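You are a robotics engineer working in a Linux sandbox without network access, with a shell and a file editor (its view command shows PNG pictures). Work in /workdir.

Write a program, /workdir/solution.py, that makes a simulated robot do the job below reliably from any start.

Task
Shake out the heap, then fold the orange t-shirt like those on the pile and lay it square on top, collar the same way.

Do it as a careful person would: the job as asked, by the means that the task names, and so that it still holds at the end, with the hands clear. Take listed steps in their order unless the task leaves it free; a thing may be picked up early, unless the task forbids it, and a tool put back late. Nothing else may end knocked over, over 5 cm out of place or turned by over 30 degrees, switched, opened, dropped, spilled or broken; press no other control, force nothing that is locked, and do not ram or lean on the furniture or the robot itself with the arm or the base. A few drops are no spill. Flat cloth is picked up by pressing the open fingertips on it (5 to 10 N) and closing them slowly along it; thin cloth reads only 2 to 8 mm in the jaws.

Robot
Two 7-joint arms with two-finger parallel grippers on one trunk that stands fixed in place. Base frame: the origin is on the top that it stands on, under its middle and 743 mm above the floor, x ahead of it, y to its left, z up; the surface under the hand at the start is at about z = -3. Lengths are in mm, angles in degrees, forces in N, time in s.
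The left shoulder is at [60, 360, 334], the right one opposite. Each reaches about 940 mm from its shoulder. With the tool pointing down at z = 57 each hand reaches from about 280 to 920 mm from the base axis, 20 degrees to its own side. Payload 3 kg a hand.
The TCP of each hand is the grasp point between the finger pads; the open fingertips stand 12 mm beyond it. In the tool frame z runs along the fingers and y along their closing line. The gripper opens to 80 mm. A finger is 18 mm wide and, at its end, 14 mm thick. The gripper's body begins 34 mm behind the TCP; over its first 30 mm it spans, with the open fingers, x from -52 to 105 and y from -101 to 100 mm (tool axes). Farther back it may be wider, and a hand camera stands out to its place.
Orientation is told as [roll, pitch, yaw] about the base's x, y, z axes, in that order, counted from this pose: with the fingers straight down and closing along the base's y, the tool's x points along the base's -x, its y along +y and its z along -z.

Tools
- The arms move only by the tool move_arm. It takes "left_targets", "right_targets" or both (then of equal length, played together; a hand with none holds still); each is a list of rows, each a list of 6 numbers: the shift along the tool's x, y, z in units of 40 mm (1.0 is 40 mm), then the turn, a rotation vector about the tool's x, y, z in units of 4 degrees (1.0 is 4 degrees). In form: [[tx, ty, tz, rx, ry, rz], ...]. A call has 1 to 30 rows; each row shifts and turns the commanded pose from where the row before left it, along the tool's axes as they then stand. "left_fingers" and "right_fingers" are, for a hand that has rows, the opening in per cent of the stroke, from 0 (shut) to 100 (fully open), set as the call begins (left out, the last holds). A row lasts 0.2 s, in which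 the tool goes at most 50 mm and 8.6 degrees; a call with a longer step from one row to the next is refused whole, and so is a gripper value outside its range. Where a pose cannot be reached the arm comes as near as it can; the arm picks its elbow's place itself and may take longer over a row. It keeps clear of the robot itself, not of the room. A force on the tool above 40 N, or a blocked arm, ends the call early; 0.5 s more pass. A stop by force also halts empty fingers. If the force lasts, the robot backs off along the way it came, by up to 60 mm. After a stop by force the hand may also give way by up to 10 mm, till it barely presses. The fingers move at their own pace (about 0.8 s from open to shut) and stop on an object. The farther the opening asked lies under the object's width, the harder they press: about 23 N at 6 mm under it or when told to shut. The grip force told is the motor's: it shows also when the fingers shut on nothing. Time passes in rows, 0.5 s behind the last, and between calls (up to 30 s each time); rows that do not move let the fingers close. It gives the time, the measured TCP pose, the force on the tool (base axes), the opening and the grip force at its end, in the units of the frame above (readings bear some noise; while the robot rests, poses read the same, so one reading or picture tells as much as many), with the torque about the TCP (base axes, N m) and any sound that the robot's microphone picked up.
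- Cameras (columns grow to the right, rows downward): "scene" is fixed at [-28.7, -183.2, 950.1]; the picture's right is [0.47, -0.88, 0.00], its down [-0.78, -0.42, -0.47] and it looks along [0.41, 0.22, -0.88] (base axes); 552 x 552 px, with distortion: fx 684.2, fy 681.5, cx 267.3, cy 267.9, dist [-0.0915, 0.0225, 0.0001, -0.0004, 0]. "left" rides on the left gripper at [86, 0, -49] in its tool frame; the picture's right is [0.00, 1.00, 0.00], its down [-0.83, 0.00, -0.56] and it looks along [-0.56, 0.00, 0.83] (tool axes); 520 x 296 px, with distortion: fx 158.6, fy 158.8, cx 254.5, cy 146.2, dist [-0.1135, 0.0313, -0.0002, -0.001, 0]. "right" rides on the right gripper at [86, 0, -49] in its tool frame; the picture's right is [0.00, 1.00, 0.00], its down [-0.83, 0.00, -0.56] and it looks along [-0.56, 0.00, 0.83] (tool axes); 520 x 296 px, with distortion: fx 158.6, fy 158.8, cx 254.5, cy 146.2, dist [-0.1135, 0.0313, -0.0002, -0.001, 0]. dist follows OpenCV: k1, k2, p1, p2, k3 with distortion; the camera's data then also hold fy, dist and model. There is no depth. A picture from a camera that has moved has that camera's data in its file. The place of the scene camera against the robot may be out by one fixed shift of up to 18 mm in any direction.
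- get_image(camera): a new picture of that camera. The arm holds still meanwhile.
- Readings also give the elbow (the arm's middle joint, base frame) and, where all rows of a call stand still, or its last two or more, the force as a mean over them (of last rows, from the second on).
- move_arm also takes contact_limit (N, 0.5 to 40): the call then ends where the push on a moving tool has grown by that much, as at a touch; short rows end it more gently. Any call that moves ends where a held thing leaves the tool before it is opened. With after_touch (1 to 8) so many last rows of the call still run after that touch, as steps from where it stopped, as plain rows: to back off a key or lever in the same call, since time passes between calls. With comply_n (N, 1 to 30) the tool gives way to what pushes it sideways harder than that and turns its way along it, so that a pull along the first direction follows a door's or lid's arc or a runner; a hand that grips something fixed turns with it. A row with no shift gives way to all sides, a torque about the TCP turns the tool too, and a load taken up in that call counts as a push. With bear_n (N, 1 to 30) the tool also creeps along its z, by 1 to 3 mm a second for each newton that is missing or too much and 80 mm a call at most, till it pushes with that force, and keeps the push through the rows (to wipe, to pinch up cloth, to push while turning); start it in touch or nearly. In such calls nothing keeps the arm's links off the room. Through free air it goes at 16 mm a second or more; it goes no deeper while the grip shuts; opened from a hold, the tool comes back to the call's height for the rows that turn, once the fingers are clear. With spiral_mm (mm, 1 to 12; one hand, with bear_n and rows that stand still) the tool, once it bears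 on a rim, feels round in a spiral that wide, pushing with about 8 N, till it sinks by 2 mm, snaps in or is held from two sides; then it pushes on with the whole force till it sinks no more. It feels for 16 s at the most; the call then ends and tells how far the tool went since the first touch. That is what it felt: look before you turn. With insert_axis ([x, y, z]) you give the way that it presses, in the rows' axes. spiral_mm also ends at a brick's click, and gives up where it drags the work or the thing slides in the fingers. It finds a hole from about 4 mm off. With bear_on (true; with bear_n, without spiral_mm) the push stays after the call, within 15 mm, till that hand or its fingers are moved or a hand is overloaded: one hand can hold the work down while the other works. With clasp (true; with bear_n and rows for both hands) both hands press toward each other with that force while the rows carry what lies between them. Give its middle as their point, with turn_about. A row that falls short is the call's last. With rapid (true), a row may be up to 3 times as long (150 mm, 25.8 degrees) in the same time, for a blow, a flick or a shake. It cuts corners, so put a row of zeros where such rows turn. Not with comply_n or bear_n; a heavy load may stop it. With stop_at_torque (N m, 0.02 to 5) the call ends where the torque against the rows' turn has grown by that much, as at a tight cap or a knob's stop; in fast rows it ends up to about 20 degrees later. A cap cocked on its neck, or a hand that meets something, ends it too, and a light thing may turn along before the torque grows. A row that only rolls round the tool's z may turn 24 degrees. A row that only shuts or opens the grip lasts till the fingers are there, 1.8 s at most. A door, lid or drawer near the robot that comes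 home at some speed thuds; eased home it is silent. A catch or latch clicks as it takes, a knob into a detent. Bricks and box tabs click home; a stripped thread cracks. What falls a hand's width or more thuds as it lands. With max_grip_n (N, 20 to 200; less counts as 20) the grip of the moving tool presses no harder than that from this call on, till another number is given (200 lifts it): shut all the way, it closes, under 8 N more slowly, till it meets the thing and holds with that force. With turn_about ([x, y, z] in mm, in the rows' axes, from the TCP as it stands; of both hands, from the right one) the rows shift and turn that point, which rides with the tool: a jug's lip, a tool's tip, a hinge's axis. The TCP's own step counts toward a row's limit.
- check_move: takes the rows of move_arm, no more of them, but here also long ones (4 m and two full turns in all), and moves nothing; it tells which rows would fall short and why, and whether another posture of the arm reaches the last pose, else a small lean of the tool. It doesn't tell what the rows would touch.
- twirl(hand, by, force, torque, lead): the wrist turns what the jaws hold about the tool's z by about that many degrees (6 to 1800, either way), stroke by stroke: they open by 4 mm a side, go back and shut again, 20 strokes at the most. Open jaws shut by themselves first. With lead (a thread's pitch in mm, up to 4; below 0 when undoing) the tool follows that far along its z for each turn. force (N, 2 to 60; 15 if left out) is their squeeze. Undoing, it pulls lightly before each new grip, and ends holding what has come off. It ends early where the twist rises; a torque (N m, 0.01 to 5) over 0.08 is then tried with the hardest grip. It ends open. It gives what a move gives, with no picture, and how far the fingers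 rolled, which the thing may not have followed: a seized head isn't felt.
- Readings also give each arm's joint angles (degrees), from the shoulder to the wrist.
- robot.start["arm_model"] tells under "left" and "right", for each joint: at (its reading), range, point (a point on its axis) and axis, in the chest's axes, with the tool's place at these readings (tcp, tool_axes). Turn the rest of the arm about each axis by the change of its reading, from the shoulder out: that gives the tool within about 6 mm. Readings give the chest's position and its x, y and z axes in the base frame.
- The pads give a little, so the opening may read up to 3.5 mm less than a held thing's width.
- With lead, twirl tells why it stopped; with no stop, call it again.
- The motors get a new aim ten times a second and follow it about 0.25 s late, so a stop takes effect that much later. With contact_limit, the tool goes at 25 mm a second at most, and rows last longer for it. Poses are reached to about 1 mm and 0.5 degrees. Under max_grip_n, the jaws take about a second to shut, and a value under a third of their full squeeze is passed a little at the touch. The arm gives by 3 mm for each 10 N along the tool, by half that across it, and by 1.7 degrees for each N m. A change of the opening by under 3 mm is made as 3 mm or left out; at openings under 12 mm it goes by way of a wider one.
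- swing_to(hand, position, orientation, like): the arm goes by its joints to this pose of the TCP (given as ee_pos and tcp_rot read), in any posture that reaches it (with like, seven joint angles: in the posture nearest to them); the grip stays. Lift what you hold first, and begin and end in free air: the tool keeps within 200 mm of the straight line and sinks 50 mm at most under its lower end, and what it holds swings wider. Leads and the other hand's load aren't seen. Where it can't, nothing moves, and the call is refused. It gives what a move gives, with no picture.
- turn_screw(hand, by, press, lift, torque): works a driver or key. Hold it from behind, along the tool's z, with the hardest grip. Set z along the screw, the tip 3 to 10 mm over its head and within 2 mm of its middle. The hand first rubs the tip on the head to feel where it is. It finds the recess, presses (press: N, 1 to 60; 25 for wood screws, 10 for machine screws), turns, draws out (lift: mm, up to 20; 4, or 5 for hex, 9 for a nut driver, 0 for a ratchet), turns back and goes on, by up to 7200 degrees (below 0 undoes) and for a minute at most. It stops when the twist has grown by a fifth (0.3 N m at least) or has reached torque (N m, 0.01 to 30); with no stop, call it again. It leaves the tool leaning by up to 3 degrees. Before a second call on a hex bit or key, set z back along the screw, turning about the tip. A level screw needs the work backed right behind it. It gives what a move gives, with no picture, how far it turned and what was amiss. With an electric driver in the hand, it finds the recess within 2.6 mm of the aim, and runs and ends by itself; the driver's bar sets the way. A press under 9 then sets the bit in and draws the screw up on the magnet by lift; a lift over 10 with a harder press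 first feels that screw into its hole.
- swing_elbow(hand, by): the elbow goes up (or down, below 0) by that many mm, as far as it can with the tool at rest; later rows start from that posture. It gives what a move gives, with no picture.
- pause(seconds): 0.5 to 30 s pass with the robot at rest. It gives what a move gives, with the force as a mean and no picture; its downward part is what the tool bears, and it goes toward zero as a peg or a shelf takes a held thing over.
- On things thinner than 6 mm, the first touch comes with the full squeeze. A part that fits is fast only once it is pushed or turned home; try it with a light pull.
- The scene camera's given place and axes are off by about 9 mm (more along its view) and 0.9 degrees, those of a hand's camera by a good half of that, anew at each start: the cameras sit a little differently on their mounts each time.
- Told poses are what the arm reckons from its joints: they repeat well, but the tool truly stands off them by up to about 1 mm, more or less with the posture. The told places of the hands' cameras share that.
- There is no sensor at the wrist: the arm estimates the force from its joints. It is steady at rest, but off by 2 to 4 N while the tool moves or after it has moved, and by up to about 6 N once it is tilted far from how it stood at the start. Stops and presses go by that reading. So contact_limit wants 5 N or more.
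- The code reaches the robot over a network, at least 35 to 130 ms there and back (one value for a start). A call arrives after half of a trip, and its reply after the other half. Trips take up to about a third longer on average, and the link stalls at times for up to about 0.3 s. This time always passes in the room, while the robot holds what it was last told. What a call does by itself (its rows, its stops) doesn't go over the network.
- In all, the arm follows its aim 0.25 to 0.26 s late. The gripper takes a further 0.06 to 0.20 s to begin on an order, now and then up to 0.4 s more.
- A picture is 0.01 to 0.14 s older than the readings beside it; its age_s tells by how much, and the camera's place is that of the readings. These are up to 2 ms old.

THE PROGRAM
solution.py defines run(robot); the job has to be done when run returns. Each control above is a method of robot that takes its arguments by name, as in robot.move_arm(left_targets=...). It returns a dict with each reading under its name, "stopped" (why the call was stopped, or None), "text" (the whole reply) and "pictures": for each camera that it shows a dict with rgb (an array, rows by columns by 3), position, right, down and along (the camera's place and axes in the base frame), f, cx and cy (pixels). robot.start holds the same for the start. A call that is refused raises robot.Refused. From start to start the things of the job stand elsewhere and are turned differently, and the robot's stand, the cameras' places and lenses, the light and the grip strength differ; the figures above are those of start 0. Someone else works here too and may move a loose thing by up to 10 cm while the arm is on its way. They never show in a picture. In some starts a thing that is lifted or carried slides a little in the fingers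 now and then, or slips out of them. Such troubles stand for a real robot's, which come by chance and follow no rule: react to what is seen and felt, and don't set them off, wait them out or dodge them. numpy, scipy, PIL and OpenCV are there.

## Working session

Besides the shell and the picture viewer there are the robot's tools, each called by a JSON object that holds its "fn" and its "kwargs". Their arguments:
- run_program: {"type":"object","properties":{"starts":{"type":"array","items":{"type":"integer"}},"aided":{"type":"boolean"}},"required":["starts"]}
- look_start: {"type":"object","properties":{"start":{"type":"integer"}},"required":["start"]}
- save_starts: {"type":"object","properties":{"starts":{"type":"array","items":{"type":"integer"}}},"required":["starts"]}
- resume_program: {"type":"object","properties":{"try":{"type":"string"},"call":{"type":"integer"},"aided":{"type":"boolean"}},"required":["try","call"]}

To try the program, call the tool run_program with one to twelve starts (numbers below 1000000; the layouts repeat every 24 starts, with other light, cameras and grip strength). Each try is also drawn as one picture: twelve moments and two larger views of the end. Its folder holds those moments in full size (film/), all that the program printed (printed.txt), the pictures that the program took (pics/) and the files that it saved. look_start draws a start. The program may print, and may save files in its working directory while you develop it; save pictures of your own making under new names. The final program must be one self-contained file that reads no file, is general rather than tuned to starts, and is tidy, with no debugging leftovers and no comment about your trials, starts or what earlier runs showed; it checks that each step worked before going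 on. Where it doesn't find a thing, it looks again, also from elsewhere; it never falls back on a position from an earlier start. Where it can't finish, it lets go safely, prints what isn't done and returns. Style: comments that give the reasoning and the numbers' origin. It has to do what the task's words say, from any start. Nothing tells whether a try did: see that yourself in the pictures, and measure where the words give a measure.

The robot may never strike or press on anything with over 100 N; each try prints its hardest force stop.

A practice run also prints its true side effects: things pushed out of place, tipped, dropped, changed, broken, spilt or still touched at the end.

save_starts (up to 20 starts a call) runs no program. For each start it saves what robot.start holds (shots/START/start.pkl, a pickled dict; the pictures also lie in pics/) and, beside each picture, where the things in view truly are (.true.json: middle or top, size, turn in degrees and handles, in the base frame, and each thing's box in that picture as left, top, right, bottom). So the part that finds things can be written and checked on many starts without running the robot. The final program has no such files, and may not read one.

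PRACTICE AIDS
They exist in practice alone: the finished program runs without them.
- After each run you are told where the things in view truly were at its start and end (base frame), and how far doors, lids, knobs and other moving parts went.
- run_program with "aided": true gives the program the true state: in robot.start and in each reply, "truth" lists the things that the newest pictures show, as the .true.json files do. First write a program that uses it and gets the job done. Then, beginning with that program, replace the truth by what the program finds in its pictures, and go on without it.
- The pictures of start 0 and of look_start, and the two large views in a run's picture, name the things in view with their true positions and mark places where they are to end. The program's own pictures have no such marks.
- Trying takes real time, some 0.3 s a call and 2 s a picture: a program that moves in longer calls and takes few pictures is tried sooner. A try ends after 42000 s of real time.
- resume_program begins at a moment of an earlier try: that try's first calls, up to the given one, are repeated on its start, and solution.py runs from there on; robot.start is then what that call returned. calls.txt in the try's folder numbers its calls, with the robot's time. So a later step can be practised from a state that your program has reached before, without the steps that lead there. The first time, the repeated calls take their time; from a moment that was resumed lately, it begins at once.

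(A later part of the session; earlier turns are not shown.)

View /workdir/view/a.jpg

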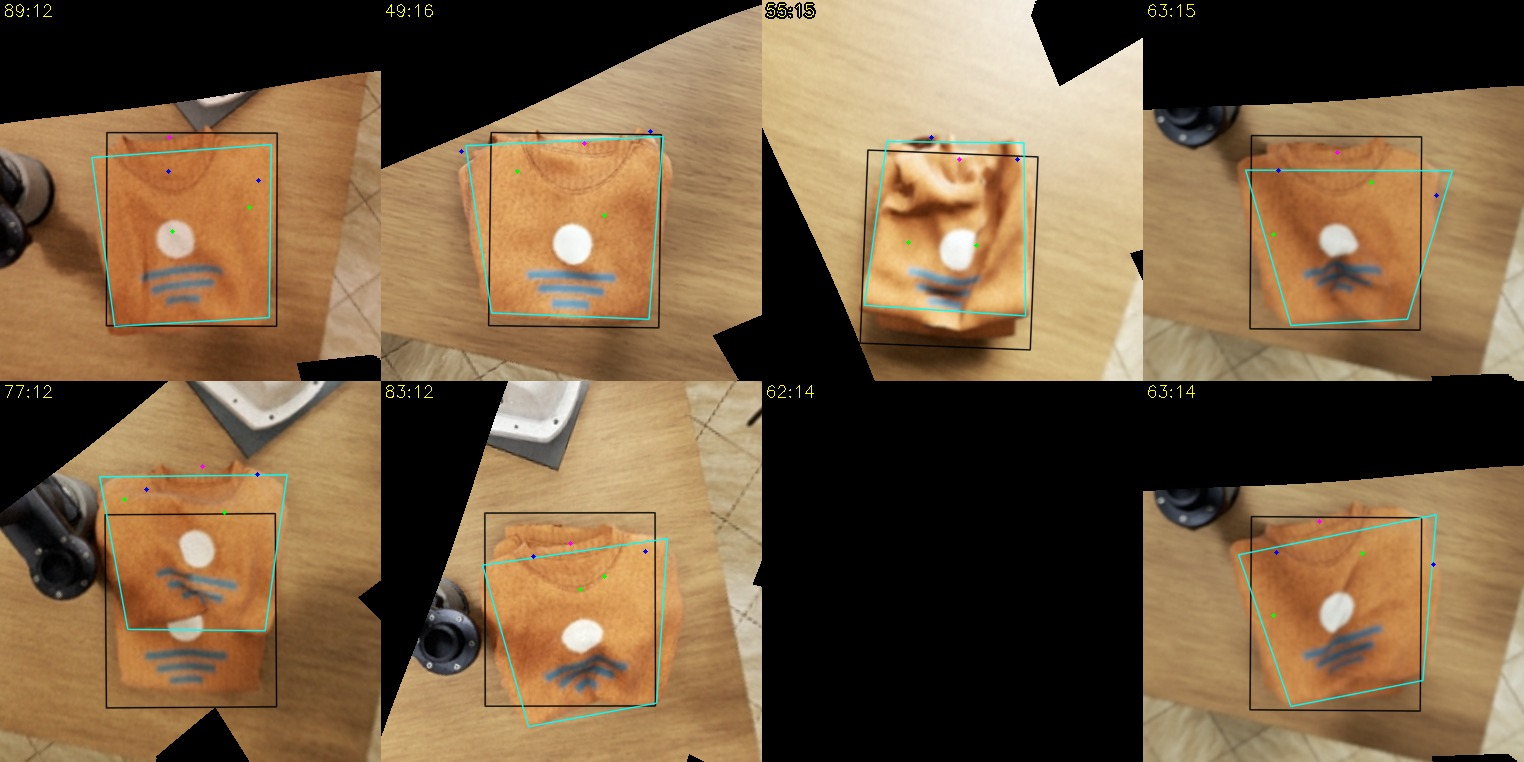

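```bash
cd /workdir && for n in 83 55 63; do ls runs/041_start$n/pics/*.json | tail -4 | while read f; do python3 -c "
import json,sys,numpy as np
d=json.load(open('$f')); print('$f'[14:],np.round(d['position']),np.round(d['down'],2),np.round(d['along'],2))"; done; done; ls runs/03[2-3]*/ runs/02[45]*/ -d; for f in $(ls runs/032*/pics/*.json | tail -6); do python3 -c "
import json,sys,numpy as np
d=json.load(open('$f')); print('$f'[14:],np.round(d['position']),np.round(d['down'],2),np.round(d['along'],2))"; done; cat dev/geo.py | head -30
```

```text
83/pics/243_right.json [-192.  -75.  352.] [-0.95  0.    0.3 ] [-0.3  -0.   -0.95]
83/pics/264_left.json [ -50. -278.  430.] [0.43 0.81 0.39] [-0.24  0.52 -0.82]
83/pics/265_right.json [-297. -306.  417.] [0.42 0.7  0.58] [ 0.64  0.22 -0.74]
83/pics/283_right.json [-192.  -74.  352.] [-0.96 -0.    0.3 ] [-0.3  -0.   -0.96]
55/pics/313_right.json [ 423. -464.  352.] [0.96 0.   0.29] [ 0.29  0.   -0.96]
55/pics/326_right.json [ 557. -204.  352.] [ 0.96 -0.    0.29] [ 0.29  0.   -0.96]
55/pics/329_right.json [ 434. -477.  352.] [ 0.96 -0.    0.29] [ 0.29 -0.   -0.96]
55/pics/344_right.json [ 434. -478.  352.] [ 0.96 -0.    0.3 ] [ 0.3  -0.   -0.96]
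63/pics/274_right.json [ -86. -183.  419.] [-0.63 -0.56  0.54] [-0.26 -0.5  -0.83]
63/pics/287_right.json [-203.  -81.  352.] [-0.83  0.48  0.29] [-0.26  0.14 -0.96]
63/pics/312_right.json [-255.  -52.  353.] [-0.83  0.48  0.29] [-0.25  0.14 -0.96]
63/pics/327_right.json [-255.  -52.  353.] [-0.83  0.48  0.29] [-0.25  0.14 -0.96]
runs/024_start239/
runs/025_start239/
runs/032_start239/
runs/033_start239/
239/pics/227_right.json [347. -72. 133.] [0.   0.73 0.68] [ 0.    0.68 -0.73]
239/pics/229_right.json [347. -72. 133.] [0.   0.73 0.68] [ 0.    0.68 -0.73]
239/pics/231_right.json [347. -72. 133.] [0.   0.73 0.68] [ 0.    0.68 -0.73]
239/pics/233_right.json [288. -71.  58.] [-0.14  0.73  0.67] [ 0.21  0.68 -0.7 ]
239/pics/239_left.json [400. 249. 506.] [0.97 0.   0.25] [ 0.25  0.   -0.97]
239/pics/240_right.json [401. -31. 506.] [ 0.97 -0.    0.25] [ 0.25  0.   -0.97]
import numpy as np, cv2
def project(pic, P):
    P=np.asarray(P,float); d=P-np.asarray(pic['position'])
    z=d@np.asarray(pic['along']); zz=np.maximum(z,1e-6)
    x=d@np.asarray(pic['right'])/zz; y=d@np.asarray(pic['down'])/zz
    k1,k2,p1,p2,k3=pic['dist']; r2=x*x+y*y
    g=1+r2*(k1+r2*(k2+r2*k3))
    u=(x*g+2*p1*x*y+p2*(r2+2*x*x))*pic['f']+pic['cx']
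    v=(y*g+p1*(r2+2*y*y)+2*p2*x*y)*pic['fy']+pic['cy']
    return np.stack([u,v],-1), z
def ortho(pic, x0,x1,y0,y1,res,z=0):
    X,Y=np.meshgrid(np.arange(x1,x0,-res),np.arange(y1,y0,-res),indexing='ij')
    uv,d=project(pic,np.stack([X,Y,np.full(X.shape,z)],-1))
    h,w=pic['rgb'].shape[:2]
    ok=(d>1)&(uv[...,0]>=0)&(uv[...,0]<=w-1)&(uv[...,1]>=0)&(uv[...,1]<=h-1)
    uv=np.clip(uv,-10,5000).astype(np.float32)
    im=cv2.remap(pic['rgb'],uv[...,0],uv[...,1],cv2.INTER_CUBIC)
    im[~ok]=0
    return im,ok
import json,glob
def load(f):
    f=f[:-4] if f.endswith('.png') else f
    p=json.load(open(f+'.json')); p={k:(np.array(v) if isinstance(v,list) else v) for k,v in p.items()}
    p['rgb']=cv2.imread(f+'.png')[...,::-1].copy(); return p
def survey(s):
    d=glob.glob(f'/workdir/runs/00[67]_start{s}')[0]
    return [load(f) for f in sorted(glob.glob(d+'/pics/*.png'))[3:]]
```

```bash
cd /workdir && cp -r src /tmp/src_041 && cat > /tmp/e.py <<'E'
import sys; sys.path.insert(0,'dev')
from ed import *
# ---- shapes
sub(S,'''CREASE = PILE_SIZE[1] / 2         # the side folds lie so far from the middle
''','''CREASE = PILE_SIZE[1] / 2 - 8     # of the side folds, from the middle; they roll outward as the shirt is carried
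''')
between(S,'    def flaw(self','# The flat shirt','''    def flaw(self, cloth, frame):
        """How far the cloth sticks out of this outline or falls short of it; short sleeves count less."""
        lack = cloth.lack(frame.to_base(self.edge)) / np.where(abs(self.edge[:, 1]) <= HEM[1], 1, 3)
        return max(-self.depth(frame.to_local(cloth.edge)).min(), lack.max())


''')
sub(S,'PACKET = Shape(box(-0.5, 0.5, -0.5, 0.5) * PILE_SIZE)','PACKET = Shape(box(-PILE_SIZE[0] / 2, PILE_SIZE[0] / 2, -CREASE, CREASE))')
sub(A,'def posture(hand, goal):','''def tip_depth(poses, opening):
    """How far the lowest corner of the fingertips is below the TCP."""
    return abs(tool_axes(poses)[..., 2, :]) @ (9, opening / 2 + 14, FINGERTIP)


def posture(hand, goal):''')
# ---- plans
sub(P,'STEP_OFF = 25 ','STEP_OFF = 35 ')
sub(P,'(length + 15, 28))]','(length + 15, 23))]')
sub(P,'''# ---------------------------------------------------------------- plans for folding
''','''# Spots of the outline with how much cloth may lack there, and how much a stroke can still draw out.
# A pleat that shortens the shirt at the neck would end up on top.
SPOTS = [(spot * (1, side), least, most) for side in (1, -1) for spot, least, most in
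         ((HEM, 18, 140), ((CUFF + CUFF_LOW) / 2, 22, 55), (NECK, 11, 80))]


def stroke_plans(room, cloth, frame, spot):
    """One hand presses near the cloth's edge and draws it straight outward, to a spot and a little more."""
    outward = unit(spot - FLAT.middle)
    edge = cloth.edge_from(frame, FLAT.middle, outward)
    start, angle = room.grip(cloth, frame.to_base(edge - 32 * outward), 22), frame.angle + angle_of(outward)
    plans = []
    for share, across in itertools.product((1, 0.7, 0.4), (90, 0)):
        xy = start + np.outer([0, share * min(norm(spot - edge) + 12, 80)], heading(angle))
        holds = hold(abreast(xy, 0, 0), ON_TABLE, [angle + across] * 2)
        if room.fingers(holds).min() > -22:
            plans += [(min(room.margin(ways), 0) + 30 * share + across / 30, ways) for ways in room.manned(holds)]
    return plans


# ---------------------------------------------------------------- plans for folding
''')
between(P,'def fold_holds','def slide_plans','''def fold_holds(edges, creases, angle, bite, drops):
    """Holds that take two points of the cloth's edge over a crease, toward a heading.

    The fingertips let go at the heights drops, and sweep on to unroll what they have pinched.
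    """
    ahead = heading(angle)
    order = np.argsort(-edges @ left_of(ahead))
    radius = ((creases - edges) @ ahead - bite / 4)[order]
    swung = np.array([0, 0, 0.85, 1.15, 1.85, 2, 2])[:, None]
    along = np.maximum(swung * radius, bite)
    along[0] = (bite - BESIDE) / 2
    along[-1] += bite + 22
    # Tilted ahead, the outer finger reaches the table beside the cloth and gets under its edge.
    holds = hold(edges[order] + along[..., None] * ahead, FINGERTIP, angle, [EDGE_TILT, 5, 0, -5, -10, 0, 5])
    # The path is lower than a circle, so that the flap stays slack and doesn't lift the rest.
    holds[..., 2] += np.take(drops, order) + 0.8 * (1 - abs(swung - 1)) * (radius - bite / 2) + 3 * (swung < 2)
    holds[0, :, 2] = ON_TABLE + 2
    return holds


def side_holds(side, edges, bite):
    """The crease runs a little farther in at the hem, whose flaps open most easily."""
    return fold_holds(edges, np.outer((CREASE - 8, CREASE), (0, side)), -90 * side, bite, (DROP, DROP + 3))


def side_fold(side, cloth, frame, bite):
    return side_holds(side, np.array([cloth.edge_from(frame, (x, 0), (0, side)) for x in SIDE_GRIPS[:, 0]]), bite)


def end_fold(cloth, frame, bite):
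    """The collar's half goes over the rest; the crease takes up about 12 mm of it."""
    beside_neck = [cloth.edge_from(frame, (385, 0), (0, side)) - (0, 18 * side) for side in (1, -1)]
    edges = np.array([cloth.edge_from(frame, point, (1, 0)) for point in beside_neck])
    return fold_holds(edges, (frame.to_local(cloth.edge)[:, 0].max() - PILE_SIZE[0] - 12, 0), 180, bite, (DROP + 8,) * 2)


def side_fold_merits(room, places):
    return np.array([room.holding(side_holds(side, SIDE_GRIPS * (1, side), SIDE_BITE)[::2], places) for side in (1, -1)])


''')
sub(P,'SIDE_BITE, END_BITE =','DROP = 11\nSIDE_BITE, END_BITE =')
sub(P,'''    here, shares = frame.place, np.linspace(0, 1, 5)[:, None]
    body = np.clip(outline, (-np.inf, -CREASE), (np.inf, CREASE))
''','''    middle, body = outline.mean(0), np.clip(outline, (-np.inf, -CREASE), (np.inf, CREASE))
    frame, outline, body, press = frame.moved(middle), outline - middle, body - middle, press - pose(middle, 0, 0)
    here, shares = frame.place, np.linspace(0, 1, 7)[:, None]
''')
sub(P,'ON_PILE + np.minimum(np.where(shares < 0.5, 1 / 3, 0.7 * (1 - shares)) * distance, 38)','ON_PILE + np.minimum(np.where(shares < 0.5, 1 / 3, 0.7 * (1 - shares)) * distance, 64)')
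between(P,'''    xy = np.vstack([*(packet.to_base(folded_edge([y], x))''',None,'''    return pull_plans(room, path, heights, packet.angle)


def pull_plans(room, path, heights, angle):
    """One hand pinches the folded edge of a packet that lies at an angle, and takes it along a path."""
    pile, floor = room.pile, room.floor(path[0])
    xy = np.vstack([path[0] + np.outer((-BESIDE / 2, END_BITE / 2), heading(angle)), path, path[-1] - STEP_OFF * pile.x])
    angles = angle + 180 + np.array([0, 0, *np.linspace(0, 1, len(path)), 1]) * wrap(pile.angle - angle)
    holds = hold(abreast(xy, angles, 0), [floor + ON_TABLE + 6, floor + 30, *heights, ON_PILE + 6], angles,
                 [-EDGE_TILT, -5] + [0] * (len(path) - 1) + [-10, -10])
    return [(room.margin(ways), ways) for ways in room.manned(holds)]
''')
sub(P,'''    _, y, path = min(drags, key=lambda drag: drag[0])
    distance, floor = norm(path[-1] - path[0]), room.floor(path[0])
''','''    _, path = min(drags, key=lambda drag: drag[0])
    distance = norm(path[-1] - path[0])
''')
sub(P,'10 * abs(bow), grip[1], path))','10 * abs(bow), path))')
sub(P,'length, half = PILE_SIZE[0] - END_BITE / 2, CREASE - 18','length = PILE_SIZE[0] - END_BITE / 2')
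sub(P,'''PILE_HEIGHT + height, ON_PILE, ON_PILE]
    holds = hold(abreast(middles, angles, 2 * half), z,''','''PILE_HEIGHT + height, ON_PILE, ON_PILE + 6]
    spans = 2 * (CREASE - 15) + SPREADING * (np.arange(len(z)) > 1)        # the hands part to keep the edge taut
    holds = hold(abreast(middles, angles, spans), z,''')
sub(P,'OVER_PILE = 5 ','SPREADING = 8\nOVER_PILE = 5 ')
# ---- job
between(J,'    def release(','    def let_go','''    def release(self, ways, opening):
        """Open the fingers on the step to the ways' last poses, and lift them off the cloth."""
        ways = {hand: along_way(way[-2:], (0.25, 1, 1)) for hand, way in ways.items()}
        for way in ways.values():
            way[:, 2] += tip_depth(way, opening) - FINGERTIP + (0, 0, 40)
        self.arms.follow(ways, (20, 60, CALM), opening)

''')
between(J,'    def slide(','    # -------- shaking out','''    def stroke(self, ways, opening):
        """Press on the cloth and draw it along under the fingertips."""
        self.press(ways, opening, 26)
        self.arms.follow({hand: raised(way, self.arms.pose(hand)[2] - way[0, 2] - 0.7) for hand, way in ways.items()}, GENTLE)
        self.arms.rise(ways, 150)

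    def slide(self, frame, shape, press, later, lead=None):
        """Slide the cloth to where there is room; gives its new frame."""
        ways = self.get_ready(slide_plans(self.room, frame, shape.outline, press, later, lead))
        if not ways:
            return frame
        self.stroke(ways, STROKE)
        start, end = (Frame(at[:2], at[3]) for at in next(iter(ways.values()))[[0, -1]])
        log('SLID', frame.offset_of(end.moved(*start.offset_of(frame))))
        return end.moved(*start.offset_of(frame))

    def presses(self, cloth, frame, spots):
        return pinch_at(*(frame.to_local(self.room.grip(cloth, at, 56)) for at in frame.to_base(spots)))

''')
sub(J,'''        self.release(ways, 40)
''','''        self.release(ways, 22)
        self.arms.rise(ways, 150)
''')
sub(J,'''    def shake_out(self):''','''    def smooth(self, cloth, frame):
        """Stroke pleats out, toward where the outline falls short, as long as that helps."""
        before = np.full(len(SPOTS), np.inf)
        spots, least_lack, most_lack = map(np.array, zip(*SPOTS))
        for _ in range(7):
            lack = cloth.lack(frame.to_base(spots))
            need = (lack - least_lack) * (lack < np.minimum(most_lack, 0.8 * before))
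            log('SMOOTH', lack, need.argmax() if need.max() > 0 else None)
            if need[spot := need.argmax()] <= 0:
                break
            before[spot] = lack[spot]
            if ways := self.get_ready(stroke_plans(self.room, cloth, frame, spots[spot]), -30):
                with self.attempt("A stroke"):
                    self.stroke(ways, 24)
                cloth, frame = self.see(FLAT, frame)
        return cloth, frame

    def shake_out(self):''')
between(J,'''            if cloth.area > NEARLY_FLAT:
                frame = FLAT.fit''','''            if lie: log''','''            if cloth.area > NEARLY_FLAT:
                cloth, frame = self.smooth(cloth, FLAT.fit(cloth, lie.frame))
                log('FLAT', cloth.shows_print(), 'flaw', FLAT.flaw(cloth, frame), side_fold_merits(self.room, frame.place))
                if (FLAT.flaw(cloth, frame) < NEAT + 4 * nearly_flat and not cloth.shows_print()
                        and side_fold_merits(self.room, frame.place).max() > -20 - 8 * nearly_flat):
                    return frame
                lie, nearly_flat = fit_lie(cloth), nearly_flat + 1
''')
between(J,'''            try:
                self.shake_and_lay''','''        raise Trouble("the shirt would not lie''','''            held, failures = [], failures + 1
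            with self.attempt("A shake"):
                self.shake_and_lay(ways, opening)
                held, failures = [way[-1, :2] for way in ways.values()], 0
''')
sub(J,'''    def stroke(self, ways, opening):''','''    @contextlib.contextmanager
    def attempt(self, step):
        """If a step goes wrong, let go; the next look shows what has come of it."""
        try:
            yield
        except Trouble as trouble:
            print(f"{step} went wrong: {trouble}")
            self.let_go()

    def stroke(self, ways, opening):''')
between(J,'''                press = pinch_at(*(frame.to_local(self.room.grip(cloth, at, 56)) for at in frame.to_base(presses)))''','''            else:
                self.let_go()''','''                frame = self.slide(frame, shape, self.presses(cloth, frame, presses),
                                   functools.partial(self.room.holding, holds[::2]), lead)
                slides += 1
            elif self.pinch(ways, bite + 6 * misses + BESIDE, 8):
                with self.attempt("A fold"):
                    self.bear(part(ways, slice(1, -1)), CALM)
                    self.release(ways, 18)
                self.arms.rise(ways, 150)
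                return frame
''')
between(J,'    def fold_up','    # -------- stacking','''    def turn_like_pile(self, frame):
        """Turn the strip if the packet couldn't be carried as it would lie. It has room for both hands yet."""
        def later(places):
            askew = abs(wrap(places[:, 2] + 180 - self.room.pile.angle))
            return np.minimum(self.room.holding(end_fold(cloth, frame, END_BITE)[::2], places), 0) - askew / 2

        for _ in range(2):
            cloth, frame = self.see(STRIP, frame)
            packet = frame.moved(*TO_PACKET)
            if abs(wrap(packet.angle - self.room.pile.angle)) < 30 or carry_plans(self.room, packet, AMPLE / 2, -20):
                break
            frame = self.slide(frame, STRIP, self.presses(cloth, frame, STRIP_PRESSES), later)
        return frame

    def fold_up(self, frame):
        """Fold both sides in and the collar's half over them; gives the packet's frame."""
        first = (1, -1)[side_fold_merits(self.room, frame.place).argmax()]
        for shape, side, far_edge in ((FLAT, first, HEM[1]), (ONE_SIDE_IN[first], -first, CREASE)):
            y = side * (57 - far_edge)
            frame = self.fold(shape, frame, functools.partial(side_fold, side), SIDE_BITE,
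                              ((380, y), (60, y)), np.array([0, -side]))
        frame = self.fold(STRIP, self.turn_like_pile(frame), end_fold, END_BITE, STRIP_PRESSES)
        cloth, frame = self.see(PACKET, frame.moved(*TO_PACKET))
        edge = np.mean([cloth.edge_from(frame, (0, y), (-1, 0)) for y in (-70, 0, 70)], axis=0)
        return frame.moved(edge + (PILE_SIZE[0] / 2, 0))

''')
sub(J,'NEAT, SQUARE = 22, 16 ','''STRIP_PRESSES = ((390, 0), (70, 0))
TO_PACKET = (NECK[0] - 1.5 * PILE_SIZE[0], 0), 180        # from the strip's frame to the packet's
NEAT, SQUARE = 24, 16 ''')
between(J,'''        for hand in [hand for hand, way in ways.items() if way[-1, 2] > way[-3, 2]]:''','''        return Frame(halfway''','''        staying = {hand: way for hand, way in ways.items() if way[-1, 2] < way[-3, 2]}
        for quitter in ways.keys() - staying:
            self.arms.stay([quitter], 36)
        self.route = {}
        with self.attempt("Laying the folded shirt"):
            self.arms.follow(part(ways, -2), GENTLE)
            self.release(staying, 32)
        with self.attempt("Drawing the hands back"):      # they may be wound round the mast
            self.arms.follow(part(ways, slice(OVER_PILE + 1, OVER_PILE - 2, -1)), CALM)
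''')
between(J,'    def drag(self','    def line_up','''    def pull(self, plans):
        """Pull at the packet with one hand; gives where it should then be, or None if no plan can be done."""
        if not (ways := self.get_ready(plans)):
            return None
        if not self.pinch(ways, END_BITE + BESIDE, 20):
            raise Trouble("a pinch caught no cloth")
        self.arms.follow(part(ways, slice(1, -1)), GENTLE)
        self.release(ways, 32)
        self.arms.rise(ways, 150)
        return self.room.pile

    def drag(self, packet):
        return self.pull(drag_plans(self.room, packet))

''')
between(J,'    def stack(self','    def work(self','''    def stack(self, packet):
        """Bring the packet onto the pile, and draw the corners of its folded edge out to the pile's."""
        tugs = 0
        for tries in range(1, 9):
            guess = packet
            with self.attempt("Stacking"):
                if misplacement(packet, self.room.pile) > 45:
                    guess = self.bring_nearer(packet, tries)
                else:
                    due = self.room.pile.to_base(folded_edge((98, -98), 5))
                    side = norm(due - corners).argmax()
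                    if norm(due - corners)[side] < 14 or tugs == 3:
                        break
                    inward = np.array([END_BITE / 2, (-20, 20)[side]])
                    path = np.linspace(Frame(corners[side], packet.angle).to_base(inward),
                                       Frame(due[side], self.room.pile.angle).to_base(inward), 3)
                    log('TUG', side, self.room.pile.to_local(path[[0, -1]]).ravel())
                    guess, tugs = self.pull(pull_plans(self.room, path, ON_PILE + np.array([8, 12, 0]), packet.angle)), tugs + 1
            if not guess:
                break
            packet, corners = self.inspect(guess)
            log('STACK', guess.offset_of(packet), self.room.pile.offset_of(packet), misplacement(packet, self.room.pile))
        return misplacement(packet, self.room.pile)

''')
E
python3 /tmp/e.py
cat > dev/h2.py <<'E'

# ======== dev only: variants, truth-based inspection, stereo data
_n=startno()//24
DROP=(8,11,14)[_n%3]; SPREADING=(4,10)[_n//3%2]
log('VARIANT',DROP,SPREADING)
def scan(self,spot,z=160):
    offs=[(0,0),(60,0),(60,60),(0,60),(-60,60),(-60,0),(-60,-60),(0,-60),(60,-60)]
    opts=[]
    for hand in HANDS:
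        if spot[0]>60 or SIDE[hand]*spot[1]>=0:
            for yaw in range(0,360,30):
                w=unwound(hand,pose(Frame(spot+68*heading(yaw),yaw).to_base(offs),z,yaw,17))
                c=functools.reduce(np.minimum,clearances({hand:w})); opts.append((np.clip(c,-10,30).sum(),hand,w[c>8]))
    views=[]
    for _,hand,w in sorted(opts,key=lambda o:-o[0])[:3]:
        with contextlib.suppress(Trouble):
            if not len(w): continue
            self.arms.travel({hand:raised(w[0],60)})
            for p in w:
                self.arms.follow({hand:[p,p]},CALM,STROKE); views.append(View(self.picture(hand),self.cameras[hand]))
        if views: self.arms.rise([hand],230); break
    return views
def _inspect(self,guess):
    _TRUTH.pop('shirt',None)
    near=norm(guess.origin-self.room.pile.origin)<220
    self.views=self.view_closely(guess.origin)+(scan(self,(guess.origin+self.room.pile.origin)/2) if near else [])
    dump(self)
    q=np.array(_TRUTH['shirt']['corners'])[:,:2]; neck=np.array(_TRUTH['shirt']['neck'][:2]); m=q.mean(0)
    f=Frame(m,angle_of(neck-m)); l=f.to_local(q); q=q[[(l@d).argmax() for d in ((-1,1),(-1,-1),(1,1),(1,-1))]]
    p=_TRUTH.get('pile'); P=Frame(p['centre'][:2],p['yaw']+90) if p else self.room.pile
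    log('QUAD',P.to_local(q).round().tolist(),'neck',P.to_local(neck),'pile',self.room.pile.offset_of(P))
    if misplacement(P,self.room.pile)>12: self.room=Room(self.table,P)
    return Frame(q[:2].mean(0),angle_of(q[2:].mean(0)-q[:2].mean(0))).moved((115,0)),q[:2]
Job.inspect=_inspect
_stack=Job.stack
def _stack2(self,packet):
    self.views=scan(self,packet.origin); dump(self)
    self.views=scan(self,self.room.pile.origin); dump(self)
    return _stack(self,packet)
Job.stack=_stack2
E
cat dev/simhook.py; sed -n 1,200p dev/sim.py | head -90
```

```text
TR=[]; OUT=[]; ST={}; RNG=np.random.default_rng(startno())
def print(*a): OUT.append('<'+' '.join(map(str,a)).split(':')[-1][:30]+'>') if 'is folded and lies' not in a[0] else 0
_log=log
def log(*a):
    _log(*a)
    if a[0]=='READY': OUT.append(traceback.extract_stack()[-4].name[:2]+str(a[1]))
def dump(s): pass
def _survey(self):
    to,ta,po,pa=pickle.load(open('/workdir/dev/lay.pkl','rb'))[startno()%24]
    self.table=Frame(to,ta); self.room=Room(self.table,Frame(po,pa)); self.last_seen=np.array([300.,0]); self.cameras={h:None for h in HANDS}
    import json; c=json.load(open(f'/workdir/shots/{startno()%24}/pics/000_scene.true.json'))['things'][0]['centre'][:2]
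    ST.update(pts=c+Grid((0,0),90,3).xy.reshape(-1,2),front=False)
Job.survey=_survey; View=lambda *a:None; Job.check_pile=lambda *a:None
find_print=lambda v,z,g,r:g.moved(RNG.normal(size=2)*3,RNG.normal())
def _lk(self,spot,closely=False):
    self.view_closely(spot) if closely else self.view_widely(spot)
    g=Grid(self.table.origin,760,3); m=np.zeros(g.shape,bool); m[tuple(np.int32(g.index(ST['pts']).round()).T)]=1; m=~opened(~m,3)
    ot=depth_in_box(self.table.to_local(g.xy),TABLE_SIZE); m&=ot>-5; c=Cloth(g,m,m*1.,ot); c.shows_print=lambda:ST['front']; TR.append(('c',c.edge)); pickle.dump(TR,open('tr.pkl','wb')); return c
Job.look=_lk
def pts(shape): return shape.grid.xy[shape.depth_map>0]
_see=Job.see
def _see2(self,shape,guess): ST.update(pts=guess.to_base(pts(shape)),front=False); return _see(self,shape,guess)
Job.see=_see2
_sl=Job.shake_and_lay
def _sl2(self,ways,opening):
    _sl(self,ways,opening); W=list(ways.values()); m=np.mean(W,0); f=Frame(m[-2,:2],angle_of(m[-1,:2]-m[-2,:2])); OUT[-1]={60:'T',50:'E',40:'G'}[opening]+OUT[-1][2:]
    if opening==60:
        s=Shape(np.array([[15,10],[-380,90],[-530,RNG.uniform(-60,60)],[-400,-90],[15,-10.]])); ST.update(pts=f.to_base(pts(s)),front=False); return
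    if opening==50:
        a,b=np.array([[345,-250],[345,250.]]) if RNG.random()<.25 else np.array([[10,167],[350,-250.]])[::RNG.choice([1,-1])]
        if (FLAT.middle-a)@heading(angle_of(a-b)-90)>0: a,b=a*MIRROR,b*MIRROR
        ST['front']=RNG.random()<.5
    else:
        W.sort(key=lambda w:-f.to_local(w[-2,:2])[1]); P=pts(FLAT); P=P[(FLAT.depth(P)<24)&((abs(P[:,1])>120)&(abs(P[:,0]-180)>130))]
        a,b=(P[norm(ST['lie'].place(P)-w[0,:2]).argmin()] for w in W)
        if (FLAT.middle-a)@heading(angle_of(a-b)-90)>0: a,b=a*MIRROR,b*MIRROR; ST['front']=not ST['front']
        OUT[-1]+='hds'[int(a[0]>200)+int(b[0]>200)]
    t=angle_of(a-b)-90; t=t if opening==50 or OUT[-1][-1]!='d' else 95*np.sign(wrap(t)); fr=f.moved(*Frame((a+b)/2,t).offset_of(Frame((0,0),0)))
    ST['lie']=Lie([*fr.to_base(FLAT.middle),fr.angle,t,(a-FLAT.middle)@heading(t) if opening==50 else 999]); ST['pts']=ST['lie'].place(pts(FLAT))
Job.shake_and_lay=_sl2

_gr=Job.get_ready
def get_ready(self,*a):
    w=_gr(self,*a)
    if w: TR.append(('w',w))
    return w
Job.get_ready=get_ready
# offline: kinematic robot + idealised cloth, to test the planners on all layouts
import sys,os,time,pickle; sys.path.insert(0,'/workdir/dev')
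from fake import Fake
import numpy as np
def go(n):
    os.makedirs(f'/tmp/f_start{n}',exist_ok=True); os.chdir(f'/tmp/f_start{n}')
    src=open('/workdir/dev/sol.py').read()+open('/workdir/dev/hook.py').read()+open('/workdir/dev/simhook.py').read()
    open('s.py','w').write(src); g={}; exec(compile(src,f'/tmp/f_start{n}/s.py','exec'),g); t=time.time(); g['run'](Fake(int(n)%24))
    return '%s %ds '%(n,time.time()-t)+' '.join(g['OUT'])
if __name__=='__main__':
    from multiprocessing import Pool
    for r in Pool(2).imap(go,sys.argv[1:]): print(r)
```

```bash
cd /workdir && cat >> dev/simhook.py <<'E'
def _insp(self,guess):
    self.view_closely(guess.origin); g=guess.moved(RNG.normal(size=2)*3,RNG.normal()); ST['k']=ST.get('k',0)+(misplacement(g,self.room.pile)<45)
    return g,g.to_base(folded_edge((75 if ST['k']<2 else 98,-80 if ST['k']<3 else -98),5))
Job.inspect=_insp
E
bash dev/build.sh dev/hook.py dev/h2.py; export OMP_NUM_THREADS=1 OPENBLAS_NUM_THREADS=1; timeout 570 python3 dev/sim.py $(seq 0 23)
```

```text
0 51s T29 E34 G38d fo24 fo20 sl-43 sl-13 sl-8 sl-6 sl-7 sl-7 < a fold could not be made> < the shirt is not folded and o>
1 20s T36 E8 G5d fo12 fo-8 sl-49 sl-28 fo-24 ca-1 pu74 pu48
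2 21s T40 E38 G37d fo26 fo22 sl-37 fo22 sl-48 ca-5 pu104 pu104
3 34s T36 E13 G19d fo1 sl-31 fo-8 sl-79 sl-53 sl2 sl16 sl16 sl14 sl16 < a fold could not be made> < the shirt is not folded and o>
4 94s T20 E-41 G-30d fo11 fo-11 sl-14 sl-8 sl-9 fo-24 ca-10 pu104
5 51s T38 E34 G31d fo22 sl-10 fo-26 sl-117 sl-92 sl-46 sl-51 sl-49 sl-52 sl-50 < a fold could not be made> < the shirt is not folded and o>
6 43s T29 E-33 G1d fo-8 fo-13 sl-78 sl-9 sl-9 sl-8 sl-8 sl-8 < a fold could not be made> < the shirt is not folded and o>
7 75s T3 E20 G16d fo16 fo-8 sl-59 sl-44 sl-30 sl-19 sl-19 sl-16 sl-19 < a fold could not be made> < the shirt is not folded and o>
8 27s T14 E0 G-21d fo13 sl-101 sl-75 sl-69 sl-75 sl-58 < a fold could not be made> < the shirt is not folded and o>
9 28s T15 E1 G8d fo11 sl-98 sl-147 sl-150 sl-128 sl-137 < a fold could not be made> < the shirt is not folded and o>
10 107s T36 E6 G17d fo3 fo-8 fo-12 ca-8 pu57 pu13
11 30s T40 E36 G40d fo32 fo32 fo22 ca-20 pu30 pu42
12 30s T18 E-9 G-50s fo-8 sl20 fo-20 sl-35 sl-24 sl-31 sl-9 sl-8 < a fold could not be made> < the shirt is not folded and o>
13 35s T24 E5 G-28d fo-8 sl-36 fo-20 sl-30 sl15 sl16 sl16 sl16 < a fold could not be made> < the shirt is not folded and o>
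14 33s T27 E12 G32d fo22 fo-13 sl-28 fo11 ca-24 pu45 pu55 pu55
15 54s T38 E30 G26d fo69 fo31 sl-52 fo-8 ca-24 pu45 pu49 pu61
16 29s T39 E20 G-4d fo25 fo-4 sl-27 sl-12 sl-12 sl-12 sl-11 < a fold could not be made> < the shirt is not folded and o>
17 57s T40 E35 G26d fo23 fo0 sl-53 sl-28 fo-21 ca-29 pu25 pu36
18 36s T40 E33 G39d fo36 fo9 fo-3 ca-20 pu35 pu35
19 24s T27 E-24 G1d fo14 fo-12 sl-38 sl-12 fo-24 sl-46 ca-3 pu98 pu104
20 18s T30 E-8 G15d fo49 fo3 sl-9 fo-20 sl-47 ca-2 pu104 pu104
21 38s T37 E37 G2d fo21 fo-8 sl-30 fo-4 sl-45 ca-13 pu50 pu27
22 41s T37 E31 G38d fo55 fo5 fo-10 ca-27 pu20 pu19
23 25s T12 E23 G8d fo15 sl15 sl20 sl26 sl27 sl27 < a fold could not be made> < the shirt is not folded and o>
```

```bash
cd /workdir && cat > /tmp/e.py <<'E'
import sys; sys.path.insert(0,'dev')
from ed import *
sub(P,'''    frame, outline, body, press = frame.moved(middle), outline - middle, body - middle, press - pose(middle, 0, 0)
''','')
sub(P,'''        return here + shares * (places - here)[:, None]
''','''        """The cloth turns about its middle."""
        steps = here + shares * (places - here)[:, None]
        middles = in_places(middle, steps)
        steps[..., :2] += middles[:, :1] + shares * (middles[:, -1:] - middles[:, :1]) - middles
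        return steps
''')
sub(P,'''    by_pile = frame.moved(*frame.offset_of(room.before_pile)).place
    places, merits = best_places(rate, np.vstack([dice.normal(about, spread, (400, 3)) for about, spread in (
        (here, (30, 30, 8)), (here, (90, 90, 25)), (here, (200, 200, 90)), (by_pile, (30, 30, 8)))]))
''','''    by_pile = frame.moved(*frame.offset_of(room.before_pile)).place
    places = np.vstack([dice.normal(about, spread, (400, 3)) for about, spread in (
        (here, (30, 30, 8)), (here, (90, 90, 25)), (here, (150, 150, 100)), (by_pile, (30, 30, 8)))])
    places[:, :2] += in_places(middle, here * (0, 0, 1)) - in_places(middle, places * (0, 0, 1))
    places, merits = best_places(rate, places)
''')
E
python3 /tmp/e.py; bash dev/build.sh dev/hook.py dev/h2.py; export OMP_NUM_THREADS=1 OPENBLAS_NUM_THREADS=1; timeout 578 python3 dev/sim.py $(seq 0 23)
```

```text
0 63s T29 E34 G38d fo24 fo20 sl-7 fo22 pu54 pu55 pu104
1 20s T36 E8 G5d fo12 fo-8 sl-14 sl13 fo18 ca-2 pu74 pu48
2 20s T40 E38 G37d fo26 fo22 sl22 fo29 ca-6 pu104 pu104
3 22s T36 E13 G19d fo1 sl17 fo21 sl-73 sl12 fo19 ca-3 pu25 pu18
4 75s T20 E-41 G-30d fo11 fo-11 sl-19 fo-24 sl-137 ca-3 pu104 pu73
5 35s T38 E34 G31d fo22 sl15 fo24 sl-35 fo23 ca-23 pu6 pu32 pu71
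6 32s T29 E-33 G1d fo-8 fo-13 sl-81 sl-7 fo0 ca-1 pu75 pu53
7 40s T3 E20 G16d fo16 fo-8 sl-39 fo-12 pu90 pu22 pu30
8 23s T14 E0 G-21d fo13 sl11 sl13 fo16 sl-36 fo-5 ca-6 pu104 pu104
9 34s T15 E1 G8d fo11 sl13 sl12 fo17 sl-42 sl-39 fo-5 ca-6 pu87 pu27
10 106s T36 E6 G17d fo3 fo-8 fo-12 ca-8 pu57 pu13
11 29s T40 E36 G40d fo32 fo32 fo22 ca-20 pu30 pu42
12 24s T18 E-9 G-50s fo-8 sl-2 fo12 sl-39 sl-25 fo-24 ca-3 pu104 pu74
13 25s T24 E5 G-28d fo-8 sl6 fo11 sl-7 fo7 ca-2 pu46 pu23
14 61s T27 E12 G32d fo22 fo-13 sl18 fo35 ca-23 pu45 pu55 pu55
15 53s T38 E30 G26d fo69 fo31 sl-20 fo21 ca-24 pu40 pu49 pu61
16 59s T39 E20 G-4d fo25 fo-4 sl18 fo33 ca-20 pu-40 pu40
17 65s T40 E35 G26d fo23 fo0 sl-33 fo19 ca-30 pu25 pu36
18 35s T40 E33 G39d fo36 fo9 fo-3 ca-20 pu35 pu35
19 19s T27 E-24 G1d fo14 fo-12 sl7 fo20 ca-3 pu97 pu104
20 18s T30 E-8 G15d fo49 fo3 sl8 fo20 sl-47 ca-1 pu104 pu104
21 34s T37 E37 G2d fo21 fo-8 sl6 fo22 ca-13 pu45 pu28
22 39s T37 E31 G38d fo55 fo5 fo-10 ca-27 pu20 pu19
23 28s T12 E23 G8d fo15 sl15 sl5 fo10 sl-24 fo-3 ca-9 pu-20
```

```bash
cd /workdir && python3 - <<'E'
import sys; sys.path.insert(0,'dev')
from ed import *
sub(J,'self.carry(packet, -8 if to_drag else -30 - 10 * tries)','self.carry(packet, -22 if to_drag else -40 - 10 * tries)')
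E
bash dev/build.sh dev/hook.py dev/h2.py; cat > dev/t26.py <<'E'
import sys; sys.path.insert(0,'/workdir/dev')
from show import *
import sol; sol.log=lambda *a:0; sol.why=lambda *a:0
o=[]
for f,c,lie,F in pickle.load(open('dev/near.pkl','rb')):
    d=loadlook(f); R=Room(d['table'],d['pile']); spots,a,b=map(np.array,zip(*SPOTS)); lack=c.lack(F.to_base(spots)); need=(lack-a)*(lack<b); k=need.argmax()
    p=ranked(stroke_plans(R,c,F,spots[k]),-30) if need[k]>0 else None
    o.append(f.split('start')[-1].replace('/look',':')[:-4]+str(np.int32(lack))+(' -' if p is None else ' %d'%p[0][0] if p else ' none'))
print('; '.join(o))
E
python3 dev/t26.py
```

```text
24:05[134   0   0  17   2   0] 33; 24:08[21  0  0  0  0  0] 21; 31:04[12  8  0  8 32  1] 33; 31:07[52  0  0  5  0  0] 33; 32:04[16  0  0 22  0 27] 33; 40:07[11  0  0 46  0  3] 33; 40:08[32  5  0  0  9  0] 33; 43:04[12 42  0 25  0  0] 33; 43:05[15 58  0 22 60  0] 33; 43:06[12 28  0  8 58  4] 33; 44:06[21 22  0  0  0  0] 33; 44:07[17 25  0  4  0  0] 3; 53:04[29  0  0 13  0  0] 33; 53:05[16  0  0 12  0  0] -; 53:06[41  0  0 11  0  0] 33; 53:07[36  0  0 16  0  2] 33; 53:08[30  0  0 17  0  1] 33; 33:04[19  0  0 17  0  0] 33; 46:04[79  0  0 16  2  0] 33; 46:05[90  0  0 81  0  0] 33; 46:07[16  2  6 14 67 20] 33; 48:05[32  0  0 14  0  5] 24; 48:09[5 0 0 0 0 0] -; 49:04[75  0  0  4  0  0] 33; 49:06[52  0  0  4  0  0] 33; 49:07[35  9  0  0 22  0] 33; 49:08[17  0  0  7 16  0] -; 55:04[38  0  0  6  0 31] 33; 55:05[19  0  0  6  0  0] 33; 62:04[60  0  0  0  0  0] 33; 62:07[15 15  0  2  0  0] -; 63:04[28  0  0  6  0  1] 33; 63:05[28  0  0  0  0  0] 33; 63:06[24  0  0  4  0  2] 33; 83:04[31  0  0  1  0  0] 33; 83:05[41 76  5 56  0  4] 33; 90:06[15  0  0 44  0  0] 33; 90:07[ 8  0  0 25  0  0] 30; 90:08[49  2  1 61  0  0] 33; 90:09[59 16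  0 24 29  0] 33
```

```bash
cd /workdir && python3 - <<'E'
import sys; sys.path.insert(0,'dev')
from ed import *
sub(S,'''        self.lacking = np.maximum(np.clip(on_table - BRINK, -self.depth - OVERHANG, -self.depth), 0)
''','''        brink = on_table < BRINK
        hanging = brink & (grid.depth_in(mask & brink) > np.maximum(1.5 * (on_table - BRINK), -OVERHANG))
        self.lacking = np.maximum(-grid.depth_in(mask | hanging), 0)
''')
E
bash dev/build.sh dev/hook.py dev/h2.py; sed -i 's/FLAT.flaw(c,F)>17/FLAT.flaw(c,F)>0/' dev/t24.py; python3 dev/t24.py 038 041; cat > /tmp/t.py <<'E'
import sys; sys.path.insert(0,'/workdir/dev')
from show import *
o=[]
for f,c,lie,F in pickle.load(open('dev/near.pkl','rb')):
    L=[int(c.edge_from(F,(200,y),(1,0))[0]-c.edge_from(F,(200,y),(-1,0))[0]) for y in (55,-55)]
    o.append(f.split('start')[-1].replace('/look',':')[:-4]+' f%d '%FLAT.flaw(c,F)+str(L))
print('; '.join(o))
E
python3 /tmp/t.py
```

```text
55
24:05 f134 [388, 411]; 24:08 f21 [473, 478]; 25:04 f14 [482, 479]; 25:06 f19 [474, 467]; 28:05 f21 [487, 485]; 28:06 f11 [480, 479]; 31:04 f37 [421, 428]; 31:06 f14 [453, 493]; 31:07 f52 [481, 485]; 31:08 f18 [484, 486]; 32:04 f36 [469, 439]; 32:07 f16 [475, 474]; 32:08 f17 [487, 484]; 38:04 f14 [479, 481]; 40:07 f45 [444, 446]; 40:08 f50 [474, 483]; 43:04 f23 [463, 469]; 43:05 f32 [458, 452]; 43:06 f38 [468, 456]; 43:07 f17 [483, 468]; 44:06 f21 [423, 404]; 44:07 f17 [489, 486]; 53:04 f29 [461, 469]; 53:05 f86 [427, 450]; 53:06 f111 [422, 460]; 53:07 f106 [419, 460]; 53:08 f100 [413, 446]; 33:04 f19 [470, 477]; 46:04 f79 [449, 428]; 46:05 f90 [457, 447]; 46:07 f29 [460, 443]; 48:05 f32 [451, 463]; 48:09 f19 [492, 488]; 49:04 f75 [413, 433]; 49:06 f52 [433, 432]; 49:07 f35 [452, 429]; 49:08 f17 [450, 433]; 55:04 f38 [462,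 433]; 55:05 f29 [475, 461]; 55:06 f16 [464, 472]; 62:04 f60 [474, 451]; 62:06 f14 [464, 461]; 63:04 f28 [481, 468]; 63:05 f28 [482, 476]; 63:06 f24 [466, 464]; 77:04 f17 [464, 473]; 77:05 f22 [484, 483]; 83:04 f31 [469, 478]; 83:05 f55 [449, 459]; 83:06 f15 [479, 488]; 89:04 f12 [471, 472]; 90:06 f43 [467, 468]; 90:07 f78 [451, 470]; 90:08 f81 [469, 454]; 90:09 f59 [462, 474]/workdir/dev/sol.py:118: RuntimeWarning: overflow encountered in multiply
  return np.where(mask, inside - 0.5, 0.5 - outside) * self.cell
```

```bash
cd /workdir && python3 - <<'E'
import sys; sys.path.insert(0,'dev')
from ed import *
sub(B,'(cv2.distanceTransform(np.uint8(m), cv2.DIST_L2, 5) for m','(cv2.distanceTransform(np.uint8(m), cv2.DIST_L2, 5).clip(0, 9999) for m')
between(P,'# Spots of the outline','    plans = []\n    for share, across','''SPOTS = np.array([spot * (1, side) for spot in (HEM, (CUFF + CUFF_LOW) / 2, NECK + (10, 0)) for side in (1, -1)])
SLIGHT_LACK = np.repeat([18, 22, 11], 2)      # at these spots; a pleat below the neck would end up on top
GROSS_LACK = np.repeat([140, 55, 80], 2)      # more than this is a fold, which no stroke draws out


def lack_at_spots(cloth, frame):
    """How far the flat shirt falls short at the hem's corners, the cuffs and, counted from the hem, the neck."""
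    spots = SPOTS.copy()
    for neck in spots[-2:]:
        neck[0] += min(cloth.edge_from(frame, (200, neck[1]), (-1, 0))[0], 15)
    return cloth.lack(frame.to_base(spots))


def stroke_plans(room, cloth, frame, spot, lack):
    """One hand presses near the cloth's edge and draws it outward to a spot, by a little more than it lacks."""
    outward = unit(spot - FLAT.middle)
    edge = cloth.edge_from(frame, FLAT.middle, outward)
    start, angle = room.grip(cloth, frame.to_base(edge - 32 * outward), 22), frame.angle + angle_of(outward)
''')
sub(P,'min(norm(spot - edge) + 12, 80)','min(lack + 10, 80)')
between(J,'        spots, least_lack, most_lack','            log(\'SMOOTH','''        for _ in range(7):
            lack = lack_at_spots(cloth, frame)
            need = (lack - SLIGHT_LACK) * (lack < np.minimum(GROSS_LACK, 0.8 * before))
''')
sub(J,'frame, spots[spot]), -30)','frame, SPOTS[spot], lack[spot]), -30)')
E
bash dev/build.sh dev/hook.py dev/h2.py; export OMP_NUM_THREADS=1 OPENBLAS_NUM_THREADS=1; timeout 578 python3 dev/sim.py 1 2 11 19; grep -h SMOOTH /tmp/f_start{1,2,11}/log.txt
cat > /tmp/t.py <<'E'
import sys,os; sys.path.insert(0,'/workdir/dev')
from fake import Fake
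os.makedirs('/tmp/g_start179',exist_ok=True); os.chdir('/tmp/g_start179')
g={}; exec(open('/workdir/solution.py').read(),g); globals().update(g)
for n,k in ((83,12),(49,16),(77,12)):
    job=Job(Fake(n%24)); restore(job,f'041_start{n}/look{k}.pkl'); T=dict(_TRUTH)
    d=pickle.load(open(f'/workdir/runs/041_start{n}/look{k}.pkl','rb'))
    def pic(h): _TRUTH.update(T); return d['views'][0][0]
    job.picture=pic
    p,c=job.inspect(job.room.pile); print(len(job.views),job.room.pile.offset_of(p),job.room.pile.to_local(c).ravel())
    d=pickle.load(open(f'/workdir/runs/041_start{n}/look04.pkl','rb'))
    V=[View(p,job.cameras[h]) for (p,_),h in zip(d['views'],HANDS)]; c=find_cloth(V,job.table,job.table_z,job.room.pile); job.look=lambda *a,**k:c
    job.smooth(c,FLAT.fit(c,fit_lie(c).frame))
E
python3 /tmp/t.py; grep "SMOOTH\|READY" /tmp/g_start179/log.txt
```

```text
1 21s T36 E8 G5d fo12 fo-8 sl-14 sl13 fo18 ca-2 pu74 pu48
2 21s T40 E38 G37d fo26 fo22 sl22 fo29 ca-6 pu104 pu104
11 31s T40 E36 G40d fo32 fo32 fo22 ca-20 pu30 pu42
19 19s T27 E-24 G1d fo14 fo-12 sl7 fo20 ca-3 pu97 pu104
[15s] SMOOTH [0.5 0.1 0.  0.  7.3 7.8] None
[13s] SMOOTH [0.2 0.3 0.6 0.  6.9 6.1] None
[13s] SMOOTH [1.3 0.5 0.  0.1 8.3 5.6] None
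10 (array([-16.7, -14.3]), 6.165789920995337) [-145.9   54.3 -116.2 -107.5]
10 (array([6.3, 5.4]), 1.920903710148906) [-104.6  101.  -112.7  -97.9]
10 (array([91. , -5.3]), 1.109457693412196) [-23.1  79.2 -24.7 -94.3]
[1s] SMOOTH [31.1  1.1  0.   0.4  7.4  0.5] 0
[1s] READY 33 ['left'] jointL@1=79 mastL@1=88 nearl@1=100
[1s] SMOOTH [31.1  1.1  0.   0.4  7.4  0.5] None
[2s] SMOOTH [75.8  4.5  0.   0.   0.   0. ] 0
[2s] READY 33 ['left'] pilel@1=3 jointL@1=22 nearl@1=49
[2s] SMOOTH [75.8  4.5  0.   0.   0.   0. ] None
[3s] SMOOTH [11.7  3.  29.6 37.6 12.8  4.1] 3
[3s] READY 33 ['right'] arms@1=33 mastR@1=73 farr@1=123
[3s] SMOOTH [11.7  3.  29.6 37.6 12.8  4.1] 2
[3s] READY 33 ['left'] jointR@0=161 mastL@1=171 mastR@0=177
[3s] SMOOTH [11.7  3.  29.6 37.6 12.8  4.1] 4
[3s] READY 33 ['left'] mastL@1=51 jointL@0=99 nearl@0=119
[3s] SMOOTH [11.7  3.  29.6 37.6 12.8  4.1] None
```

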